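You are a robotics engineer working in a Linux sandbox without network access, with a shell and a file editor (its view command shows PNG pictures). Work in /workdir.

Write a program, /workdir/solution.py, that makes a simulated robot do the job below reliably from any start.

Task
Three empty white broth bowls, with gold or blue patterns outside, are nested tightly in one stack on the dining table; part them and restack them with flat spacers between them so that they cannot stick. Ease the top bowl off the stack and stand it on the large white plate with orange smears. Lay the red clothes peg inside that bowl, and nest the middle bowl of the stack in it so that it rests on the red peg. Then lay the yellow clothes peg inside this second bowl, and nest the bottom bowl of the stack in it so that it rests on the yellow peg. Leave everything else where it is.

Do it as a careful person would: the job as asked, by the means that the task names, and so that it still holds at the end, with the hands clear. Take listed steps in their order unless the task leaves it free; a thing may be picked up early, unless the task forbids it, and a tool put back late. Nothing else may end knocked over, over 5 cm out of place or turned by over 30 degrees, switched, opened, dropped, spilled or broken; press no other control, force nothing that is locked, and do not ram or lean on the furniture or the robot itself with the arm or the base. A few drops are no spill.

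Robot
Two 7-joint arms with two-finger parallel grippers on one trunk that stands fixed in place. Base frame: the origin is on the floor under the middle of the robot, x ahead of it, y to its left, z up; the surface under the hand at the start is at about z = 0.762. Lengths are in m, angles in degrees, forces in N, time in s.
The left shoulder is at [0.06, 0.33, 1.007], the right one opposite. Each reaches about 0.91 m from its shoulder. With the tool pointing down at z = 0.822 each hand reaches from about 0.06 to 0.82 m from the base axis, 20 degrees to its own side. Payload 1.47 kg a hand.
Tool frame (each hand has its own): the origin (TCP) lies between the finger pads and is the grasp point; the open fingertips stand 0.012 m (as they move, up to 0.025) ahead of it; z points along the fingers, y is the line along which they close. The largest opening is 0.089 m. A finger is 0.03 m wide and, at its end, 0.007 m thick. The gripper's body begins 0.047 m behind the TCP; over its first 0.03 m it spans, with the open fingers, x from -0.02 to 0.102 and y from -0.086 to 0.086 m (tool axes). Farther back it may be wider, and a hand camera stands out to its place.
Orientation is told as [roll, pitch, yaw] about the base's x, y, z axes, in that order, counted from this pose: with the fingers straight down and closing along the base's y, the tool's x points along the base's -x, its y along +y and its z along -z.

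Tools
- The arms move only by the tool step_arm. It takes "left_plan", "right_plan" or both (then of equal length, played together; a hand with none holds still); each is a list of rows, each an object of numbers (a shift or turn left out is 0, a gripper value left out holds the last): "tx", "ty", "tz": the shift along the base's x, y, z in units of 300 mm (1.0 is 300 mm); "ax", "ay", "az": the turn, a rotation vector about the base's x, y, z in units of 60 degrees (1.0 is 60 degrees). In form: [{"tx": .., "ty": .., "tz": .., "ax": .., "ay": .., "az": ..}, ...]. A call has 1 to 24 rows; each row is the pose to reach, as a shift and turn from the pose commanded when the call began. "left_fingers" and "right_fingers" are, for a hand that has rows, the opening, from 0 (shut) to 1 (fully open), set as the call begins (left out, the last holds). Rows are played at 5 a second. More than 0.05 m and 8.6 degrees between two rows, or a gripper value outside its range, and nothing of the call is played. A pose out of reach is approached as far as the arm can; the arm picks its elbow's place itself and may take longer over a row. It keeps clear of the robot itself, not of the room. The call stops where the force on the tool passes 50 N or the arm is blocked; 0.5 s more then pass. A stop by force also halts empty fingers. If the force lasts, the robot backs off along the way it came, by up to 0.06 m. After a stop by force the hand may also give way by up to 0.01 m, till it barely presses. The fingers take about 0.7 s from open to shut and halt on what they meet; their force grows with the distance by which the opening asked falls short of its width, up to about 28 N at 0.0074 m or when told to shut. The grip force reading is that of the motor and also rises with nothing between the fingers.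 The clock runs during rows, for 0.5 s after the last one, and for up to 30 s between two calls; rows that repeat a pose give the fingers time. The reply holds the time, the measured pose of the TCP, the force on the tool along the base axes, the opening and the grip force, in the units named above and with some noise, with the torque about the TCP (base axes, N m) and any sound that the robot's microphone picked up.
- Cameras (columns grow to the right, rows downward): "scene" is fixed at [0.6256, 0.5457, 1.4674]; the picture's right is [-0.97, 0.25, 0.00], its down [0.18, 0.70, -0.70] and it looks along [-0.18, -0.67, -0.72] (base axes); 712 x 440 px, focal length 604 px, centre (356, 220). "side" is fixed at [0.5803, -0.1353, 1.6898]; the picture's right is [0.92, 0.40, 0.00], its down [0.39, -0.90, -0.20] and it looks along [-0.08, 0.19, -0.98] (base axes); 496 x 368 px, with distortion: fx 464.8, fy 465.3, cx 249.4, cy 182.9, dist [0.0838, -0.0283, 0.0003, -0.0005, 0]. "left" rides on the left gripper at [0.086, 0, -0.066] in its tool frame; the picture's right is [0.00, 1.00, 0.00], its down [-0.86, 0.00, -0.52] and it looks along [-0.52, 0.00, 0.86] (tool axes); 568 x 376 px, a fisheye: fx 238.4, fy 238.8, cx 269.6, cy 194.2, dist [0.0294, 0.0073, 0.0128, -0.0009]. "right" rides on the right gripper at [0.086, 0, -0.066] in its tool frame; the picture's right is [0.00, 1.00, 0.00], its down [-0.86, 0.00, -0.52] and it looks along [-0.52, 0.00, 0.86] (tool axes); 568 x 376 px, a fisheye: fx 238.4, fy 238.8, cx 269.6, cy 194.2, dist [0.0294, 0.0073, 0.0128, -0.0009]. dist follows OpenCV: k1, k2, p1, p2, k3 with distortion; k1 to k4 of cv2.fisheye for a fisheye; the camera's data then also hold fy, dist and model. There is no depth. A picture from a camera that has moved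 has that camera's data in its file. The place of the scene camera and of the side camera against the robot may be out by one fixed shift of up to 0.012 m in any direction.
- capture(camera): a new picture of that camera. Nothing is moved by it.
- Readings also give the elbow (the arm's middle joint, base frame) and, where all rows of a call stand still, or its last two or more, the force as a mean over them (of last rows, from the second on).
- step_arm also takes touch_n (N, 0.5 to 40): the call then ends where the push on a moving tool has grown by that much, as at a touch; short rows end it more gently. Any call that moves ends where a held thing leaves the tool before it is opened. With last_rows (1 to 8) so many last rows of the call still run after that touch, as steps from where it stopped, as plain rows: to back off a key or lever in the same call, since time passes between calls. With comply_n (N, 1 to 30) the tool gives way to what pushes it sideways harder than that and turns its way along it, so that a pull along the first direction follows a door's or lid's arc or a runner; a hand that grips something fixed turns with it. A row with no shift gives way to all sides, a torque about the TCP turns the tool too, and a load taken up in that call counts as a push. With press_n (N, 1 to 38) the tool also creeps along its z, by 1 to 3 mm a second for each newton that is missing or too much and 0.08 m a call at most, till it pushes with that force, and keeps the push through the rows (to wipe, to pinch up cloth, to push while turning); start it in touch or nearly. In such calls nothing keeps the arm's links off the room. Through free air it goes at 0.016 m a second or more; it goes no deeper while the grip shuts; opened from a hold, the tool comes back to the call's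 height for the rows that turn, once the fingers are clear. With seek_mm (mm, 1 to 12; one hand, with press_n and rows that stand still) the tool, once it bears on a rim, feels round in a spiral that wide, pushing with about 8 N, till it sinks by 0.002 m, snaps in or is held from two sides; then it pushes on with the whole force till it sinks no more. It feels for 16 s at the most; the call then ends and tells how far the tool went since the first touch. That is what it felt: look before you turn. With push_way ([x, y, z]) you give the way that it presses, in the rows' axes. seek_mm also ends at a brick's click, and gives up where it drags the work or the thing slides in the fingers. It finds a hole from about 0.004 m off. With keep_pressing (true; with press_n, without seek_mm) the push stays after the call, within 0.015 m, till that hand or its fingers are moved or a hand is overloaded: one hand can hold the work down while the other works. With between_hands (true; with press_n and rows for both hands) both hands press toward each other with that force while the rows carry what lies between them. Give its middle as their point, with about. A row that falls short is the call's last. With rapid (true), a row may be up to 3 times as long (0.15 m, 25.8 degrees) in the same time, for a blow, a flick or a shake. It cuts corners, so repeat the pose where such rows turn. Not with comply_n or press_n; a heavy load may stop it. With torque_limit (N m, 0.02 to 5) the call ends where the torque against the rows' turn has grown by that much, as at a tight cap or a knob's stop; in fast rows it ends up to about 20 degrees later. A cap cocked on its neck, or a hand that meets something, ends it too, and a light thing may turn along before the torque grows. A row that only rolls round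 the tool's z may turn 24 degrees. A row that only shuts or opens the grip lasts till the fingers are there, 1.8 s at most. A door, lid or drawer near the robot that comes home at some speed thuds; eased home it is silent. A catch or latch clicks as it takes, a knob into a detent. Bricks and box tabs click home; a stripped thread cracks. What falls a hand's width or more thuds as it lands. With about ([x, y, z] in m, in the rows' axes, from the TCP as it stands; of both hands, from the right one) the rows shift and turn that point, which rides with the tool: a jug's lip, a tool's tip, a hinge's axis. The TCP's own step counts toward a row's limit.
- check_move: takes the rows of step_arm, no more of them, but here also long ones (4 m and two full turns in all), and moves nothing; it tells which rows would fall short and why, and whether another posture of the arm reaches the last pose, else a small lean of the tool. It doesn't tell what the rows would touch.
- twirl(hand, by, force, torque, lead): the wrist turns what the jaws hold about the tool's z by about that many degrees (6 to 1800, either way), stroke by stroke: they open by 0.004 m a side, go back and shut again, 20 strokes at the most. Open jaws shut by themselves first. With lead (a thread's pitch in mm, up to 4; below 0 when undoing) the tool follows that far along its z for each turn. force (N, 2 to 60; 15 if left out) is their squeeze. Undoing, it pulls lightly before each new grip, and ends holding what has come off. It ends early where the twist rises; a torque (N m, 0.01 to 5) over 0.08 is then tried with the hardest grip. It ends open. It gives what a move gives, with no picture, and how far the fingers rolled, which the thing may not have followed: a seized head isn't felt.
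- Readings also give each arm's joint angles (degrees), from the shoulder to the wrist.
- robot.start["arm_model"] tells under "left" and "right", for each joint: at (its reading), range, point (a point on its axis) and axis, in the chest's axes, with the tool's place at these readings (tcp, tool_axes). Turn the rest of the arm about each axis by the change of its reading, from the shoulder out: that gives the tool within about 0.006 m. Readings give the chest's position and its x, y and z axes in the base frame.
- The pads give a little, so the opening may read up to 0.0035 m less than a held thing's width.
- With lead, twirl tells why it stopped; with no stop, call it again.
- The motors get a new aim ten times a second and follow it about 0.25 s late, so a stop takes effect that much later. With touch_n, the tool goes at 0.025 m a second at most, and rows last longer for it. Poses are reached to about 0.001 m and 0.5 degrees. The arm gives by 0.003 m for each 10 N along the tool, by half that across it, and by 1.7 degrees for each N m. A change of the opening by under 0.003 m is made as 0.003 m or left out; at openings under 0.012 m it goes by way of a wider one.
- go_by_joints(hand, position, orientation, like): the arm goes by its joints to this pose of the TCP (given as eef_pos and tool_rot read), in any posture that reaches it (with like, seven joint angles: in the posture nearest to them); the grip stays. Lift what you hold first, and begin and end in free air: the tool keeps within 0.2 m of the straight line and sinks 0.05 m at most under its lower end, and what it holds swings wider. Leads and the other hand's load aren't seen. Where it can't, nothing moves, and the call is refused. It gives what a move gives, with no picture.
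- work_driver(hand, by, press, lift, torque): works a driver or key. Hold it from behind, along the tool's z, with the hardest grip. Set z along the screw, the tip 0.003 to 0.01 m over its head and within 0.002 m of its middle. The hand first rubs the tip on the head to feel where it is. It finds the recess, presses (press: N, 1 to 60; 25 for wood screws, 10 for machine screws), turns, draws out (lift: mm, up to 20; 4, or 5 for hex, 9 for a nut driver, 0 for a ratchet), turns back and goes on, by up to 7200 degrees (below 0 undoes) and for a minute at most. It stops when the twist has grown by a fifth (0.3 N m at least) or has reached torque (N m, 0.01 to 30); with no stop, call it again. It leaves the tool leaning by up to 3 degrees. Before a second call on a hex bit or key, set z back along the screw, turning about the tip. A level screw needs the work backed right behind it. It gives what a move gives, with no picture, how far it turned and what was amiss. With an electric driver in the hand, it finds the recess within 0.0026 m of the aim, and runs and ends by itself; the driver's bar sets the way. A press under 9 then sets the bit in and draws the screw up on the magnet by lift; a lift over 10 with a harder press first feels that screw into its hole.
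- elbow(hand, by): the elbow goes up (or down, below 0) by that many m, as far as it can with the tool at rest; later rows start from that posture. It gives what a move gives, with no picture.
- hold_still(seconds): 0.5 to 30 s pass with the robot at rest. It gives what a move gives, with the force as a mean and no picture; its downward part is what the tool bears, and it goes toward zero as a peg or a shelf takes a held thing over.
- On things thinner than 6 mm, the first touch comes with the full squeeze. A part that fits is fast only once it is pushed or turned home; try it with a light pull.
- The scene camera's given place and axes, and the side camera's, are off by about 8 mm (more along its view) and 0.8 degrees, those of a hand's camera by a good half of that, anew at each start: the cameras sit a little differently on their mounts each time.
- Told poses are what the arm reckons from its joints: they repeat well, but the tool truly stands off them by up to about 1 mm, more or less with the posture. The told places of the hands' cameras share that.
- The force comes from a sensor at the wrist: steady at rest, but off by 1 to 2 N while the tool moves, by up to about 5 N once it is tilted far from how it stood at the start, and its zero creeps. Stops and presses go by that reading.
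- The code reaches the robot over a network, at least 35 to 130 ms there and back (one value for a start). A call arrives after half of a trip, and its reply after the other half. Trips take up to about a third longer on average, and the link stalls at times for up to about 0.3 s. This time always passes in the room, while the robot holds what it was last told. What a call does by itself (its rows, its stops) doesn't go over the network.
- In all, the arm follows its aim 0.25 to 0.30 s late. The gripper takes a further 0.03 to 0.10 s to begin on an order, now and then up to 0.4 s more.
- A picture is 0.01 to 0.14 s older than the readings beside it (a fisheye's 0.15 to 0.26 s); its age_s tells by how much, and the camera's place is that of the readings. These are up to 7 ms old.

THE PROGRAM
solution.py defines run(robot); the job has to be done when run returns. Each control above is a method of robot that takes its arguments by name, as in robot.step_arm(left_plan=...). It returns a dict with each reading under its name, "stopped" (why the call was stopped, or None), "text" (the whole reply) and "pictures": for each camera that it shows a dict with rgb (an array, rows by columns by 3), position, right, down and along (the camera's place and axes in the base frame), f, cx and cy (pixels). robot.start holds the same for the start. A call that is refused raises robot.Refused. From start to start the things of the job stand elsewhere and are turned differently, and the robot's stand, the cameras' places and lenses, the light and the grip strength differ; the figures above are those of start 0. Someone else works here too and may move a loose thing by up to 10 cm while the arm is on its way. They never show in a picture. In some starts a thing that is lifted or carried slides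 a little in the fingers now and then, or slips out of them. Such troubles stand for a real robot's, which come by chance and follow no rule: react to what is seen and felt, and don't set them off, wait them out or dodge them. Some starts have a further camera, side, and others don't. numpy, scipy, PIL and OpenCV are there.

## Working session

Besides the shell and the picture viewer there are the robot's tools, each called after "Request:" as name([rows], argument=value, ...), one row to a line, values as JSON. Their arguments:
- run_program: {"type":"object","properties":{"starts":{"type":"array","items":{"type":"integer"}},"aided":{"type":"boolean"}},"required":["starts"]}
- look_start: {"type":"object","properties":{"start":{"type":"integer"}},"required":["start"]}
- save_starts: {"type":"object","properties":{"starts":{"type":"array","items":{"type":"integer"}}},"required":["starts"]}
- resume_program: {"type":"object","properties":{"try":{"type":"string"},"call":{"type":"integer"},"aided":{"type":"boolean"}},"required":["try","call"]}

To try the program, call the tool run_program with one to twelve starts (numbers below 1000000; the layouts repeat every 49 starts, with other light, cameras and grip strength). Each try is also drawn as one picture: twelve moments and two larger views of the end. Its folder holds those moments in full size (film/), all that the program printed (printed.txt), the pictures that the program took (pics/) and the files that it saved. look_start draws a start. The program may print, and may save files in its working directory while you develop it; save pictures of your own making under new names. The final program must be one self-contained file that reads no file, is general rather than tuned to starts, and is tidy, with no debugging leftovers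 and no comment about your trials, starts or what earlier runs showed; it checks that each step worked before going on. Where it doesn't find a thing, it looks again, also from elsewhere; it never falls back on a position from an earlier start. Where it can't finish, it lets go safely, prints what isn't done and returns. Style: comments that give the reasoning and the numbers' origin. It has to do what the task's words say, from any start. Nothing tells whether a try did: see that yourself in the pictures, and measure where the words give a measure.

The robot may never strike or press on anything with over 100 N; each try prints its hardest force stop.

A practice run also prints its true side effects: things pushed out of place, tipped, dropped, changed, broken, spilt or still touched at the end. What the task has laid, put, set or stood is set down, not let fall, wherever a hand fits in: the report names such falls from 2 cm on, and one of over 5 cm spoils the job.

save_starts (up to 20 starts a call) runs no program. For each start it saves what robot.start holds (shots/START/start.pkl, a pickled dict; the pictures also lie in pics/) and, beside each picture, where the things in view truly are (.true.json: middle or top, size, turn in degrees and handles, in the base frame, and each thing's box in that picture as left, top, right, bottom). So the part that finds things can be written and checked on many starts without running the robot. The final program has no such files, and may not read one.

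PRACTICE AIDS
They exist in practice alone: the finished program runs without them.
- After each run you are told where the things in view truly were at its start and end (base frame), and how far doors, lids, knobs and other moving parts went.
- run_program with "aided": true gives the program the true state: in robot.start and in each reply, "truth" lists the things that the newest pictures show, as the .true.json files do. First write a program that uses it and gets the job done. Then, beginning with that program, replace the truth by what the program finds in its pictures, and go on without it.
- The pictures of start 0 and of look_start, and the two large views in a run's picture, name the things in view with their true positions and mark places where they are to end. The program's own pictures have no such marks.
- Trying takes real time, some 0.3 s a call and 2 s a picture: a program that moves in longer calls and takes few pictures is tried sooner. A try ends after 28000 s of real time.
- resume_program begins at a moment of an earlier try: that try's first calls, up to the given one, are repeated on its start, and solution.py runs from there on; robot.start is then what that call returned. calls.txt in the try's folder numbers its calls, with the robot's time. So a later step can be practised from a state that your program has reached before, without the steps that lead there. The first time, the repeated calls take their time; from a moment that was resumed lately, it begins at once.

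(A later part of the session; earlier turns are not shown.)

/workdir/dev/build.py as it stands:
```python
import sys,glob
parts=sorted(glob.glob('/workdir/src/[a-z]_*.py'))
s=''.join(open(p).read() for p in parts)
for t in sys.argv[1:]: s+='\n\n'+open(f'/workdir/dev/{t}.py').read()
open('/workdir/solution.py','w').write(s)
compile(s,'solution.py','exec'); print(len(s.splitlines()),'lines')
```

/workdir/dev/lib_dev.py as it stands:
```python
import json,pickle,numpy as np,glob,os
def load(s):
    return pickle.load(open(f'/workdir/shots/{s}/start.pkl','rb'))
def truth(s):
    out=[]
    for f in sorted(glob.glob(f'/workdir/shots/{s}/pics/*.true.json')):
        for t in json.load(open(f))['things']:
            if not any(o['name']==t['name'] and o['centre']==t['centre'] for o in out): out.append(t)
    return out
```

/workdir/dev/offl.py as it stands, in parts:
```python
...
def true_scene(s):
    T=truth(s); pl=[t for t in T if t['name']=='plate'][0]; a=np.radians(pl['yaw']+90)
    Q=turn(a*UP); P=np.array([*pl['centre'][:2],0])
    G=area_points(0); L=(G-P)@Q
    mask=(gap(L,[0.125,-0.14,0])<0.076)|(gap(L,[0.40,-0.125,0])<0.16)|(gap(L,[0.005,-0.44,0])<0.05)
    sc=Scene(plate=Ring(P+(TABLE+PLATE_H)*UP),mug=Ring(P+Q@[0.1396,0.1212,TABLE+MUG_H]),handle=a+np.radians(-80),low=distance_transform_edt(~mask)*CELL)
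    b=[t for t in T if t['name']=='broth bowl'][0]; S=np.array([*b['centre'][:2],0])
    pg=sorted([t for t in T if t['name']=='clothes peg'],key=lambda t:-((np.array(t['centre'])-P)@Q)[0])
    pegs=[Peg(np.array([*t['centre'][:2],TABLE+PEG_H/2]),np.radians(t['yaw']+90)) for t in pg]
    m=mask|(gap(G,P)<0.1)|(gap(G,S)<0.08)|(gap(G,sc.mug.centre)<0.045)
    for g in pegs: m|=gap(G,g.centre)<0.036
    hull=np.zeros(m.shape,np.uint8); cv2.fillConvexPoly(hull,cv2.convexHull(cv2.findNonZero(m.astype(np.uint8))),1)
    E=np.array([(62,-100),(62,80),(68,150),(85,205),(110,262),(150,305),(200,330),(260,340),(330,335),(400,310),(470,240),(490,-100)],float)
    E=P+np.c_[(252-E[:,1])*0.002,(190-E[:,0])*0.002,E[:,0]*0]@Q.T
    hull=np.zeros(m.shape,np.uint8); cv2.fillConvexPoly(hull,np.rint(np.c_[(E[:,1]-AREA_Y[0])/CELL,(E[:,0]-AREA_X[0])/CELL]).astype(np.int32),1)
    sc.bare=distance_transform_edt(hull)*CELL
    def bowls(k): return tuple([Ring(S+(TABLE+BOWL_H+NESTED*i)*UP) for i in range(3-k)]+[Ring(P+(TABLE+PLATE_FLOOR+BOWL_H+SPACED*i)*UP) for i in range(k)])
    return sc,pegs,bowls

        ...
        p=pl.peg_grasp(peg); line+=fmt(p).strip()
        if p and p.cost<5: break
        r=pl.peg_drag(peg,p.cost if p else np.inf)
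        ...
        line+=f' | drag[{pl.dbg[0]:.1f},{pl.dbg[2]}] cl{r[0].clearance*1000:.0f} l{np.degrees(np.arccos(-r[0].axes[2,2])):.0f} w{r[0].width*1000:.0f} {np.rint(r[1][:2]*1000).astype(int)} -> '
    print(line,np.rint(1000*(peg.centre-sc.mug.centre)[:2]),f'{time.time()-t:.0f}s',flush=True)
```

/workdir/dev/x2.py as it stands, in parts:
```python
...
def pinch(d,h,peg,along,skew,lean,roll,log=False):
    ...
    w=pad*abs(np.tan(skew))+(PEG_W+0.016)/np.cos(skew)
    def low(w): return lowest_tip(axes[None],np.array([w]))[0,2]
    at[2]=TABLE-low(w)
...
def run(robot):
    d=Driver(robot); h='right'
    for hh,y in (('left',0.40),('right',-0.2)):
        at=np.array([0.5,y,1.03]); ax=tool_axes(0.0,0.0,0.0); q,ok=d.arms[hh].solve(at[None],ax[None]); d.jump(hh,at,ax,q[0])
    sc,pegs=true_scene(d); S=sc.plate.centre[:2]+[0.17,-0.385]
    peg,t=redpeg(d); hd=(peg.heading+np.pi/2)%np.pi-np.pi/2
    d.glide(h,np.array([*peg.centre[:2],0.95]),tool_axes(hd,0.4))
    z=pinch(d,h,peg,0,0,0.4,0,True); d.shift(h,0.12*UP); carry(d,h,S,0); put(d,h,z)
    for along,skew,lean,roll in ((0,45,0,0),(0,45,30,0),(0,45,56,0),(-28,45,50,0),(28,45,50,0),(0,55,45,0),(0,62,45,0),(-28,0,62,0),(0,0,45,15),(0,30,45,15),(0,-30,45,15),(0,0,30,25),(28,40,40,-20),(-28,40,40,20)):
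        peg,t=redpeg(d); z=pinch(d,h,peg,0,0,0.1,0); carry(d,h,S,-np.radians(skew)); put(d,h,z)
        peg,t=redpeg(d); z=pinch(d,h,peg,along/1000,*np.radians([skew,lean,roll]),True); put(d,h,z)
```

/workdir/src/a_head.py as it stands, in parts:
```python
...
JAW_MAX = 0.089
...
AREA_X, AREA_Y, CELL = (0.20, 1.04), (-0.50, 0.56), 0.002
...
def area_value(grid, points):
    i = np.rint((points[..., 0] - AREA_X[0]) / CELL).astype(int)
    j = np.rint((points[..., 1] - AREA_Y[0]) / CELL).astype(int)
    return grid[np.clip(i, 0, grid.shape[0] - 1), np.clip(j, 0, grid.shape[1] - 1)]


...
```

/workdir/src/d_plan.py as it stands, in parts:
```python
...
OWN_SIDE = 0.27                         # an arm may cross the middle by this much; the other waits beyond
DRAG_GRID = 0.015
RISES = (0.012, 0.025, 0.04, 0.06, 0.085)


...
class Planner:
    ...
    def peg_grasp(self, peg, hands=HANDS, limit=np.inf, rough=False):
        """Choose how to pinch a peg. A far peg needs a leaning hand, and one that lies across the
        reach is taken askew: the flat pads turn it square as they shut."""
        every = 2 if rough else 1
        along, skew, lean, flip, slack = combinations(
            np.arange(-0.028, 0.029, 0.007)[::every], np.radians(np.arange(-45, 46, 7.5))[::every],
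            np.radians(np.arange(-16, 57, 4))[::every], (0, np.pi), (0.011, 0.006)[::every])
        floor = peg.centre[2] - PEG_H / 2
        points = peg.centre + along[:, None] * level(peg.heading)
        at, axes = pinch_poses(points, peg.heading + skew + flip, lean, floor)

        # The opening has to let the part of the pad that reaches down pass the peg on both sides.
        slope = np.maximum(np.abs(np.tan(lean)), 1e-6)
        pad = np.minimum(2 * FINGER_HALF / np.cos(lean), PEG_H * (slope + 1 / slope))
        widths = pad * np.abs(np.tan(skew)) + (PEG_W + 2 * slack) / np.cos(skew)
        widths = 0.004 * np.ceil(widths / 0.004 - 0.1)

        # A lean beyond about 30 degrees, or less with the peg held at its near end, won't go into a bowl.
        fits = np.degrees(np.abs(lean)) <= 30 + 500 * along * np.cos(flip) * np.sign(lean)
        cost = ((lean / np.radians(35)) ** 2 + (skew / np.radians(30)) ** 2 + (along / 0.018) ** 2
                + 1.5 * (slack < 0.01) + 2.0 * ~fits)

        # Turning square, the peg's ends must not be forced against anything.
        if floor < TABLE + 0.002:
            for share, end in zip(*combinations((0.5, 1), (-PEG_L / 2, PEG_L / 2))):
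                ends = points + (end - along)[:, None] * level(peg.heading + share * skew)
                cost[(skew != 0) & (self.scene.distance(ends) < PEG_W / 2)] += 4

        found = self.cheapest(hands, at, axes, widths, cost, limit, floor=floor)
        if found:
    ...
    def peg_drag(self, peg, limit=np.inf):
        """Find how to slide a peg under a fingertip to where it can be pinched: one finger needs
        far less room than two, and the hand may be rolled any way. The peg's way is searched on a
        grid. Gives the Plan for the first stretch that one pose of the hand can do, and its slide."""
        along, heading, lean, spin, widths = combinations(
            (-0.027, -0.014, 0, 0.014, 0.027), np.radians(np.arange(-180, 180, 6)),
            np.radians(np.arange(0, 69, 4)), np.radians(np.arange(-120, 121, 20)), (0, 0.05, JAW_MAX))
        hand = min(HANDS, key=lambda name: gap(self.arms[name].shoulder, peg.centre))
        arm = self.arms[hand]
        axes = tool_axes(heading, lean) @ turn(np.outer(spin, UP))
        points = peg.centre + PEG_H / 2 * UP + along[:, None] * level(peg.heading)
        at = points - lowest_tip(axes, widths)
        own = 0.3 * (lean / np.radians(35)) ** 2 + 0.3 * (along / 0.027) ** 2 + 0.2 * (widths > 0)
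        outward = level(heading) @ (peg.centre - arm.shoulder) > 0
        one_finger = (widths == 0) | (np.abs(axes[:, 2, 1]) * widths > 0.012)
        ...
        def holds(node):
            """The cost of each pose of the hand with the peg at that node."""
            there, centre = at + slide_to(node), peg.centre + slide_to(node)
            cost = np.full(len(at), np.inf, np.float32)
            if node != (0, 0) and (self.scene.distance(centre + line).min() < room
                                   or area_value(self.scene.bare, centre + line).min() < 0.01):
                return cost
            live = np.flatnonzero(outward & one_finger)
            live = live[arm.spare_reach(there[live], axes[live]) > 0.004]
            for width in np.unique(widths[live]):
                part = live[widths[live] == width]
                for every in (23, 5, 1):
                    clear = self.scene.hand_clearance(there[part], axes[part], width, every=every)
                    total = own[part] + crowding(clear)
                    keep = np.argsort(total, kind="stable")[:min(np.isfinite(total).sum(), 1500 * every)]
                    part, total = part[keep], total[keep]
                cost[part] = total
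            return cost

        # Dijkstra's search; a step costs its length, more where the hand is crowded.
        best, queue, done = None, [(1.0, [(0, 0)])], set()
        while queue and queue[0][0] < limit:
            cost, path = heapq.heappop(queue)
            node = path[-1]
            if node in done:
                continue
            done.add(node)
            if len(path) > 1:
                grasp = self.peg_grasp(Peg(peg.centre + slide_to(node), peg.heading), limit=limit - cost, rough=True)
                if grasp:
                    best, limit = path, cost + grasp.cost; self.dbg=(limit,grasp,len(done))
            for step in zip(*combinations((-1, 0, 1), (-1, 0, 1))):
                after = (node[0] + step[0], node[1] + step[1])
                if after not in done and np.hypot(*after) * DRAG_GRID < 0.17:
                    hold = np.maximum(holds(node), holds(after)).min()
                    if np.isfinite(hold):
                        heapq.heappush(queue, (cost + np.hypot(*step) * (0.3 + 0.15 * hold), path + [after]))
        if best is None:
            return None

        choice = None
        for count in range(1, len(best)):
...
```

Request:
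run_program(starts=[49], aided=true)

```text
start 49: the program crashed; ended at 240 s after 153 calls; force stops 0; side effects: none; picture: runs/010_start49/film.png
truly, at the start (base frame, m): broth bowl middle [0.54, -0.12, 0.821], turned -90.0 degrees; plate middle [0.56, 0.105, 0.771], turned -90.0 degrees; clothes peg middle [0.742, 0.092, 0.766], turned -92.0 degrees; broth bowl middle [0.54, -0.12, 0.81], turned -90.0 degrees; clothes peg middle [0.43, 0.01, 0.766], turned -90.0 degrees; broth bowl middle [0.54, -0.12, 0.798], turned -90.0 degrees; mug middle [0.703, 0.207, 0.815], turned -80.0 degrees; remote channel button middle [0.555, -0.316, 0.781], slid to -0.0 (shut 0.0, open 0.002); remote control middle [0.565, -0.335, 0.77], turned 28.0 degrees; remote number one button middle [0.57, -0.348, 0.781], slid to -0.0 (shut 0.0, open 0.002); saucer middle [0.685, -0.035, 0.771], turned -90.0 degrees; remote number two button middle [0.58, -0.367, 0.781], slid to -0.0 (shut 0.0, open 0.002); remote number three button middle [0.589, -0.386, 0.781], slid to -0.0 (shut 0.0, open 0.002)
truly, at the end (base frame, m): broth bowl middle [0.54, -0.12, 0.821], turned -90.0 degrees; plate middle [0.56, 0.105, 0.771], turned -90.0 degrees; clothes peg middle [0.73, -0.28, 0.766], turned -152.0 degrees; broth bowl middle [0.54, -0.12, 0.81], turned -90.0 degrees; clothes peg middle [0.43, 0.01, 0.766], turned -90.0 degrees; broth bowl middle [0.54, -0.12, 0.798], turned -90.0 degrees; teaspoon middle [0.73, -0.119, 0.765], turned -20.0 degrees; remote number two button middle [0.58, -0.367, 0.781], slid to -0.0 (shut 0.0, open 0.002); remote number one button middle [0.57, -0.348, 0.781], slid to -0.0 (shut 0.0, open 0.002); remote number three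 button middle [0.589, -0.386, 0.781], slid to -0.0 (shut 0.0, open 0.002); remote control middle [0.565, -0.335, 0.77], turned 28.0 degrees; remote channel button middle [0.555, -0.316, 0.781], slid to -0.0 (shut 0.0, open 0.002); remote power button middle [0.536, -0.28, 0.781], slid to -0.0 (shut 0.0, open 0.002); saucer middle [0.685, -0.035, 0.771], turned -90.0 degrees; baursak middle [0.91, -0.06, 0.78], turned -51.0 degrees; baursak middle [0.96, -0.084, 0.78], turned 0.0 degrees
truly, parts that move: remote channel button slides from 0 (shut) to 2 (open) mm: -0 at the start, -0 to -0 on the way, -0 at the end; remote number one button slides from 0 (shut) to 2 (open) mm: -0 at the start, -0 to -0 on the way, -0 at the end; remote number two button slides from 0 (shut) to 2 (open) mm: -0 at the start, -0 to -0 on the way, -0 at the end; remote number three button slides from 0 (shut) to 2 (open) mm: -0 at the start, -0 to -0 on the way, -0 at the end; remote power button slides from 0 (shut) to 2 (open) mm: -0 at the start, -0 to -0 on the way, -0 at the end
Traceback (most recent call last):
  File "solution.py", line 685, in run
    peg,t=redpeg(d); z=pinch(d,h,peg,along/1000,*np.radians([skew,lean,roll]),True); put(d,h,z)
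                       ~~~~~^^^^^^^^^^^^^^^^^^^^^^^^^^^^^^^^^^^^^^^^^^^^^^^^^^^^^^^
  File "solution.py", line 660, in pinch
    d.glide(h,at+0.04*UP,axes,**{h+'_fingers':float(w/JAW_MAX)}); d.glide(h,at+0.006*UP,axes)
    ~~~~~~~^^^^^^^^^^^^^^^^^^^^^^^^^^^^^^^^^^^^^^^^^^^^^^^^^^^^^
  File "solution.py", line 595, in glide
    return self.play(hand, between(start, Pose(at, start.axes if axes is None else axes), step), **options)
           ~~~~~~~~~^^^^^^^^^^^^^^^^^^^^^^^^^^^^^^^^^^^^^^^^^^^^^^^^^^^^^^^^^^^^^^^^^^^^^^^^^^^^^^^^^^^^^^^
  File "solution.py", line 587, in play
    self.now = self.robot.step_arm(**{hand + "_plan": self.rows(hand, poses[first:first + 24])}, **options)
               ~~~~~~~~~~~~~~~~~~~^^^^^^^^^^^^^^^^^^^^^^^^^^^^^^^^^^^^^^^^^^^^^^^^^^^^^^^^^^^^^^^^^^^^^^^^^
Refused: 1.0983675328305544 is not a number from 0 to 1
```

```bash
cd /workdir; cat runs/010_start49/log.txt
```

```text
u0 sk0 l23 r0 w30 touch err 0.6 width 0.014 0.014 F[-0.1 -0.9 -0.5] peg [0,0,41] head err 0 tilt 0 [0.802, 0.811]
u0 sk45 l0 r0 w72 touch err 0.0 width 0.014 0.014 F[0. 0. 1.] peg [-1,0,40] head err 0 tilt 1 [0.801, 0.811]
u0 sk45 l30 r0 w63 touch err 0.2 width 0.014 0.014 F[ 0.3 -1.1  1.3] peg [0,1,40] head err 0 tilt 1 [0.801, 0.811]
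u0 sk45 l56 r0 w62 touch err -0.0 width 0.014 0.014 F[-0.3 -1.8  1.4] peg [-1,0,39] head err 1 tilt 2 [0.8, 0.809]
u-28 sk45 l50 r0 w61 touch err 0.0 width 0.0 0.0 F[-0.1 -1.9 -1.3] peg [39,-19,0] head err -41 tilt 0 [0.762, 0.771]
u28 sk45 l50 r0 w61 touch err -0.2 width 0.014 0.014 F[-0.1 -2.2  1.8] peg [-38,-1,40] head err 3 tilt 1 [0.801, 0.81]
u0 sk55 l45 r0 w78 touch err 0.1 width 0.014 0.014 F[-0.2 -1.8  1.5] peg [4,1,40] head err 1 tilt 0 [0.801, 0.81]
```

```bash
cd /workdir; python - <<'E'
s=open('dev/x2.py').read()
a=s.index("((0,45,0,0)"); b=s.index(":\n",a)
s=s[:a]+"((-28,0,62,0),(-14,45,50,0),(-21,22,50,0),(0,0,45,15),(0,30,45,15),(0,-30,45,15),(0,0,30,25),(14,40,40,-20),(-14,40,40,20),(0,45,20,15),(0,-45,20,15),(0,0,8,20),(-28,0,50,20),(0,65,40,0))"+s[b:]
s=s.replace("    def low(w)","    w=min(w,0.088)\n    def low(w)")
open('dev/x2.py','w').write(s)
E
python dev/build.py aid x2
```

```text
686 lines
```

Request:
run_program(starts=[49], aided=true)

```text
start 49: the program ran to its end; ended at 494 s after 329 calls; force stops 0; side effects: none; picture: runs/011_start49/film.png
truly, at the start (base frame, m): broth bowl middle [0.54, -0.12, 0.821], turned -90.0 degrees; plate middle [0.56, 0.105, 0.771], turned -90.0 degrees; clothes peg middle [0.742, 0.092, 0.766], turned -92.0 degrees; broth bowl middle [0.54, -0.12, 0.81], turned -90.0 degrees; clothes peg middle [0.43, 0.01, 0.766], turned -90.0 degrees; broth bowl middle [0.54, -0.12, 0.798], turned -90.0 degrees; mug middle [0.703, 0.207, 0.815], turned -80.0 degrees; remote channel button middle [0.555, -0.316, 0.781], slid to -0.0 (shut 0.0, open 0.002); remote control middle [0.565, -0.335, 0.77], turned 28.0 degrees; remote number one button middle [0.57, -0.348, 0.781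], slid to -0.0 (shut 0.0, open 0.002); saucer middle [0.685, -0.035, 0.771], turned -90.0 degrees; remote number two button middle [0.58, -0.367, 0.781], slid to -0.0 (shut 0.0, open 0.002); remote number three button middle [0.589, -0.386, 0.781], slid to -0.0 (shut 0.0, open 0.002)
truly, at the end (base frame, m): broth bowl middle [0.54, -0.12, 0.821], turned -90.0 degrees; plate middle [0.56, 0.105, 0.771], turned -90.0 degrees; clothes peg middle [0.732, -0.279, 0.766], turned -91.0 degrees; broth bowl middle [0.54, -0.12, 0.81], turned -90.0 degrees; clothes peg middle [0.43, 0.01, 0.766], turned -90.0 degrees; broth bowl middle [0.54, -0.12, 0.798], turned -90.0 degrees; remote number two button middle [0.58, -0.367, 0.781], slid to -0.0 (shut 0.0, open 0.002); remote number one button middle [0.57, -0.348, 0.781], slid to -0.0 (shut 0.0, open 0.002); remote number three button middle [0.589, -0.386, 0.781], slid to -0.0 (shut 0.0, open 0.002); remote control middle [0.565, -0.335, 0.77], turned 28.0 degrees; remote channel button middle [0.555, -0.316, 0.781], slid to -0.0 (shut 0.0, open 0.002); teaspoon middle [0.73, -0.119, 0.765], turned -20.0 degrees; saucer middle [0.685, -0.035, 0.771], turned -90.0 degrees; baursak middle [0.91, -0.06, 0.78], turned -51.0 degrees; baursak middle [0.96, -0.084, 0.78], turned 0.0 degrees; tea bowl middle [1.03, -0.36, 0.789], turned -90.0 degrees
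truly, parts that move: remote channel button slides from 0 (shut) to 2 (open) mm: -0 at the start, -0 to -0 on the way, -0 at the end; remote number one button slides from 0 (shut) to 2 (open) mm: -0 at the start, -0 to -0 on the way, -0 at the end; remote number two button slides from 0 (shut) to 2 (open) mm: -0 at the start, -0 to -0 on the way, -0 at the end; remote number three button slides from 0 (shut) to 2 (open) mm: -0 at the start, -0 to -0 on the way, -0 at the end
```

```bash
cd /workdir; cat runs/011_start49/log.txt
```

```text
u0 sk0 l23 r0 w30 touch err -0.2 width 0.014 0.014 F[-0.2 -0.9  0. ] peg [0,-1,41] head err 0 tilt 0 [0.802, 0.811]
u-28 sk0 l62 r0 w30 touch err -0.1 width 0.014 0.014 F[-0.3 -2.3 -1.3] peg [28,1,41] head err 0 tilt 0 [0.802, 0.811]
u-14 sk45 l50 r0 w61 touch err -0.3 width 0.014 0.014 F[-0.5 -1.6  1. ] peg [18,0,40] head err 1 tilt 0 [0.801, 0.81]
u-21 sk22 l50 r0 w40 touch err -0.2 width 0.0144 0.0144 F[-0.1 -1.9 -1.4] peg [20,1,41] head err 1 tilt 1 [0.802, 0.812]
u0 sk0 l45 r15 w30 touch err -0.3 width 0.0 0.0 F[-0.6 -2.2  3.1] peg [0,7,0] head err 0 tilt 0 [0.762, 0.771]
u0 sk30 l45 r15 w45 touch err -0.9 width 0.0148 0.0148 F[ 0.2 -1.6  0.9] peg [1,1,41] head err -9 tilt 2 [0.802, 0.812]
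u0 sk-30 l45 r15 w45 touch err -1.0 width 0.0148 0.0148 F[ 0.6 -1.4  2. ] peg [-2,3,40] head err 10 tilt 3 [0.801, 0.811]
u0 sk0 l30 r25 w30 touch err -0.6 width 0.0 0.0 F[ 0.  -1.1  0.4] peg [0,10,0] head err -5 tilt 0 [0.762, 0.771]
u14 sk40 l40 r-20 w54 touch err -0.9 width 0.0 0.0 F[ 0.4 -1.2  1.4] peg [-15,-2,0] head err -39 tilt 0 [0.762, 0.771]
u-14 sk40 l40 r20 w54 touch err -0.8 width 0.0 0.0 F[ 0.  -1.3  1. ] peg [16,-1,0] head err -43 tilt 0 [0.762, 0.771]
u0 sk45 l20 r15 w70 touch err -0.9 width 0.0 0.0 F[-0.8 -0.4  5. ] peg [2,5,0] head err -41 tilt 0 [0.762, 0.771]
u0 sk-45 l20 r15 w70 touch err -0.6 width 0.0 0.0 F[ 0.4 -1.2  3.1] peg [-3,15,0] head err 32 tilt 0 [0.762, 0.771]
u0 sk0 l8 r20 w30 touch err -0.7 width 0.0 0.0 F[ 0.  -1.   1.1] peg [0,10,0] head err -6 tilt 0 [0.762, 0.771]
u-28 sk0 l50 r20 w30 touch err -0.5 width 0.0 0.0 F[ 0.4 -2.4  2.4] peg [29,6,0] head err -8 tilt 0 [0.762, 0.771]
u0 sk65 l40 r0 w88 touch err -0.4 width 0.014 0.014 F[-0.2 -2.  -0.9] peg [2,0,42] head err -1 tilt 1 [0.804, 0.813]
```

```bash
cd /workdir; python - <<'E'
s=open('src/d_plan.py').read()
s=s.replace("np.radians(np.arange(-45, 46, 7.5))[::every],\n            np.radians(np.arange(-16, 57, 4))[::every], (0, np.pi), (0.011, 0.006)[::every])",
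"np.radians(np.arange(-60, 61, 7.5))[::every],\n            np.radians(np.arange(-16, 65, 4))[::every], (0, np.pi), (0.011, 0.006))")
s=s.replace('''        cost = ((lean / np.radians(35)) ** 2 + (skew / np.radians(30)) ** 2 + (along / 0.018) ** 2
                + 1.5 * (slack < 0.01) + 2.0 * ~fits)
''','''        cost = ((lean / np.radians(50)) ** 2 + (skew / np.radians(40)) ** 2 + (along / 0.024) ** 2
                + 0.8 * (slack < 0.01) + 1.0 * ~fits)

        # Taken askew near its end, a peg would be squeezed out from between the pads.
        cost[(np.abs(along) + 0.022 * np.abs(np.sin(skew)) > 0.03) | (widths > JAW_MAX)] = np.inf
''')
s=s.replace("np.radians(np.arange(-180, 180, 6)),\n            np.radians(np.arange(0, 69, 4))","np.radians(np.arange(-180, 180, 7.5)),\n            np.radians(np.arange(4, 69, 4))")
s=s.replace("1500 * every","400 * every")
s=s.replace("while queue and queue[0][0] < limit:","while queue and queue[0][0] < limit and len(done) < 60:")
s=s.replace('''self.dbg=(limit,grasp,len(done))
''','''self.dbg=(limit,grasp,len(done))
                    if grasp.cost < EASY:
                        break
''')
s=s.replace("DRAG_GRID = 0.015\n","DRAG_GRID = 0.015\nEASY = 6.0                              # a pinch that costs less is not worth improving on\n")
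s=s.replace("area_value(self.scene.bare, centre + line).min() < 0.01","area_value(self.scene.bare, centre + line).min() < 0.003")
open('src/d_plan.py','w').write(s)
s=open('dev/offl.py').read()
s=s.replace("    sc.bare=distance_transform_edt(hull)*CELL","""    sc.true_bare=distance_transform_edt(hull)*CELL
    hull=np.zeros(m.shape,np.uint8); cv2.fillConvexPoly(hull,cv2.convexHull(cv2.findNonZero(m.astype(np.uint8))),1)
    sc.bare=(distance_transform_edt(hull)-distance_transform_edt(1-hull))*CELL+0.035""")
s=s.replace("p.cost<5","p.cost<EASY").replace("print(line,","print(line,'edge',round(1000*area_value(sc.true_bare,peg.centre)),")
open('dev/offl.py','w').write(s)
E
(timeout 570 python dev/offl.py $(seq 0 2 48) > /tmp/o1 & timeout 570 python dev/offl.py $(seq 1 2 47) > /tmp/o2; wait); sort -n /tmp/o1 /tmp/o2
```

```text
 0 l c 1.8 cl 14 u -0 sk 38 l 28 w64 edge 239 [  42. -134.] 1s
 1 l c 4.4 cl 16 u-14 sk 38 l 56 w48 S edge 94 [130.  33.] 0s
 2 l c 0.5 cl 18 u  7 sk 15 l 28 w44 edge 246 [  31. -145.] 0s
 3 l c 0.7 cl 16 u 14 sk -7 l  8 w40 edge 231 [  21. -135.] 0s
 4 none | drag[12.8,52] cl6 l52 w89 [  0 -15] -> none | drag[8.4,46] cl5 l52 w0 [-45 -45] -> l c 7.5 cl 10 u 14 sk-30 l 52 w44 S | drag[5.4,25] cl17 l44 w50 [-45 -30] -> l c 2.5 cl 19 u -7 sk-22 l 48 w48 S edge 245 [  81. -128.] 76s
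 5 none | drag[12.0,60] cl14 l60 w0 [  0 -30] -> none | drag[10.9,52] cl8 l44 w89 [  0 -15] -> none | drag[8.6,41] cl15 l56 w0 [-15 -15] -> none | drag[7.9,28] cl15 l40 w0 [-30 -30] -> l c 4.9 cl 12 u-14 sk-30 l 52 w52 S edge 211 [ 62. -98.] 118s
 6 l c 3.0 cl 10 u -7 sk  0 l 16 w36 edge 216 [   0. -126.] 0s
 7 l c 1.8 cl 16 u -7 sk 30 l 24 w44 edge 234 [  42. -127.] 1s
 8 l c 1.5 cl 18 u -7 sk  7 l 32 w40 S edge 240 [  46. -135.] 0s
 9 l c 3.0 cl 15 u  7 sk 38 l 44 w60 S edge 233 [  47. -126.] 1s
10 none | drag[7.6,14] cl17 l56 w0 [ 0 15] -> none | drag[7.2,7] cl18 l52 w0 [15 15] -> l c 5.0 cl 13 u-21 sk 15 l 56 w32 S edge 115 [139.  16.] 18s
11 l c 8.2 cl  5 u 21 sk 15 l 24 w44 | drag[7.3,4] cl17 l24 w89 [15  0] -> l c 3.3 cl 11 u 21 sk 15 l 28 w44 edge 140 [129. -12.] 17s
12 r c 4.3 cl 14 u-14 sk-45 l 48 w72 S edge 238 [  31. -138.] 1s
13 l c 2.7 cl 11 u  7 sk  0 l  8 w28 edge 241 [  14. -148.] 1s
14 l c12.9 cl  4 u 14 sk-45 l 56 w56 S | drag[5.8,7] cl21 l52 w0 [15 15] -> l c 3.0 cl 17 u 14 sk-22 l 40 w48 S edge 89 [135.  40.] 13s
15 l c 1.5 cl 21 u 14 sk-38 l 24 w64 edge 108 [131.  23.] 0s
16 none | drag[9.8,46] cl17 l56 w50 [  0 -30] -> none | drag[8.5,56] cl15 l60 w50 [  0 -15] -> none | drag[8.0,36] cl11 l44 w89 [-15 -60] -> l c 5.3 cl 12 u 14 sk-30 l 48 w52 S edge 220 [126. -90.] 93s
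17 l c 2.8 cl 18 u-14 sk 30 l 48 w52 S edge 99 [86. 26.] 1s
18 l c 1.0 cl 16 u 14 sk -7 l 32 w40 edge 119 [134.   9.] 0s
19 l c10.7 cl  7 u-14 sk 45 l 64 w60 S | drag[7.5,6] cl16 l40 w0 [-15  15] -> l c 6.0 cl 13 u-14 sk 45 l 64 w60 S edge 95 [108.  35.] 10s
20 none | drag[9.6,22] cl12 l44 w89 [  0 -15] -> none | drag[8.9,19] cl10 l56 w89 [-15 -45] -> l c11.4 cl  4 u 14 sk 38 l 44 w60 S | drag[7.3,4] cl17 l40 w0 [-15 -15] -> l c 5.9 cl  7 u 14 sk 30 l 32 w56 edge 240 [  79. -124.] 40s
21 l c 4.2 cl 11 u 28 sk  0 l 24 w28 edge 257 [  25. -160.] 1s
22 l c 9.9 cl  7 u 14 sk-45 l 56 w56 S | drag[5.8,2] cl22 l32 w0 [ 0 15] -> l c 4.5 cl 16 u 14 sk-45 l 48 w56 S edge 23 [-64. 107.] 6s
23 l c 4.5 cl 12 u  0 sk -7 l 60 w40 S edge 130 [170.   5.] 0s
24 l c 3.0 cl 22 u -7 sk 30 l 56 w56 S edge 89 [156.  42.] 0s
25 none | drag[7.2,32] cl9 l40 w89 [  0 -15] -> none | drag[6.5,31] cl10 l52 w0 [-15 -30] -> none | drag[5.4,20] cl16 l48 w50 [-15 -45] -> l c 2.6 cl 17 u -7 sk 30 l 48 w52 S edge 261 [  82. -144.] 71s
26 l c11.7 cl  5 u-14 sk-30 l 64 w44 S | drag[6.5,3] cl24 l40 w0 [ 0 15] -> l c 4.9 cl 15 u-14 sk-30 l 60 w44 S edge 112 [96. 14.] 14s
27 none | drag[11.0,5] cl14 l60 w0 [ 0 30] -> l c 8.8 cl 10 u -7 sk 60 l 56 w88 S | no drag edge 138 [168.  -6.] 57s
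28 l c 0.9 cl 17 u  0 sk 30 l 28 w56 edge 240 [  33. -139.] 0s
29 l c 3.9 cl 17 u-28 sk  0 l 60 w36 S edge 102 [105.  27.] 0s
30 none | drag[6.7,15] cl16 l40 w0 [-15 -30] -> l c 4.8 cl 15 u-14 sk-45 l 48 w56 S edge 225 [  70. -110.] 20s
31 l c 4.5 cl  9 u 14 sk 38 l 24 w64 edge 153 [118. -25.] 1s
32 none | drag[6.9,14] cl14 l52 w0 [15 30] -> l c 4.1 cl 17 u-21 sk-15 l 60 w44 S edge 105 [138.  24.] 13s
33 l c 4.0 cl 14 u-28 sk  0 l 28 w28 S edge 32 [-141.   13.] 1s
34 l c 1.6 cl 13 u -0 sk-30 l 20 w60 edge 228 [  14. -134.] 0s
35 none | drag[7.2,6] cl18 l48 w0 [-15  15] -> l c 5.5 cl 16 u-14 sk 30 l 60 w44 S edge 104 [107.  23.] 9s
36 l c 0.3 cl 20 u  0 sk -7 l 24 w40 edge 248 [  63. -137.] 0s
37 r c 2.7 cl 17 u-21 sk -7 l 44 w40 S edge 181 [ 79. -63.] 2s
38 none | drag[8.3,22] cl11 l40 w89 [  0 -45] -> l c 5.9 cl  9 u-14 sk -7 l 48 w40 S edge 204 [136. -74.] 17s
39 none | drag[7.8,39] cl9 l56 w0 [-15  45] -> l c 7.4 cl 11 u-21 sk-15 l 64 w36 S | drag[6.2,5] cl18 l44 w0 [-15  15] -> l c 4.5 cl 14 u-21 sk-15 l 56 w32 S edge 93 [78. 33.] 34s
40 l c 2.8 cl 15 u  0 sk-15 l 56 w44 S edge 110 [168.  21.] 0s
41 l c 0.1 cl 18 u -0 sk  7 l-12 w40 edge 28 [-76.  46.] 0s
42 l c 3.0 cl 10 u -7 sk  0 l 16 w36 edge 216 [   0. -126.] 0s
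43 none | drag[8.9,14] cl10 l60 w0 [ 0 30] -> none | drag[7.6,7] cl19 l56 w0 [15 15] -> l c 6.0 cl 11 u-14 sk  0 l 64 w28 S | no drag edge 124 [145.   6.] 71s
44 l c 3.5 cl 14 u -7 sk-30 l 44 w52 S edge 125 [156.   5.] 0s
45 l c 0.8 cl 15 u 14 sk -7 l 20 w40 edge 236 [   6. -146.] 0s
46 none | drag[9.6,43] cl6 l60 w0 [-15 -30] -> none | drag[8.0,19] cl14 l40 w0 [-15 -45] -> l c 5.7 cl 12 u-14 sk-45 l 48 w56 S edge 226 [  74. -111.] 46s
47 l c 0.0 cl 24 u -0 sk  0 l  0 w36 edge 183 [138. -54.] 0s
48 l c 3.7 cl 10 u-21 sk 22 l  8 w52 edge 210 [  10. -116.] 1s
```

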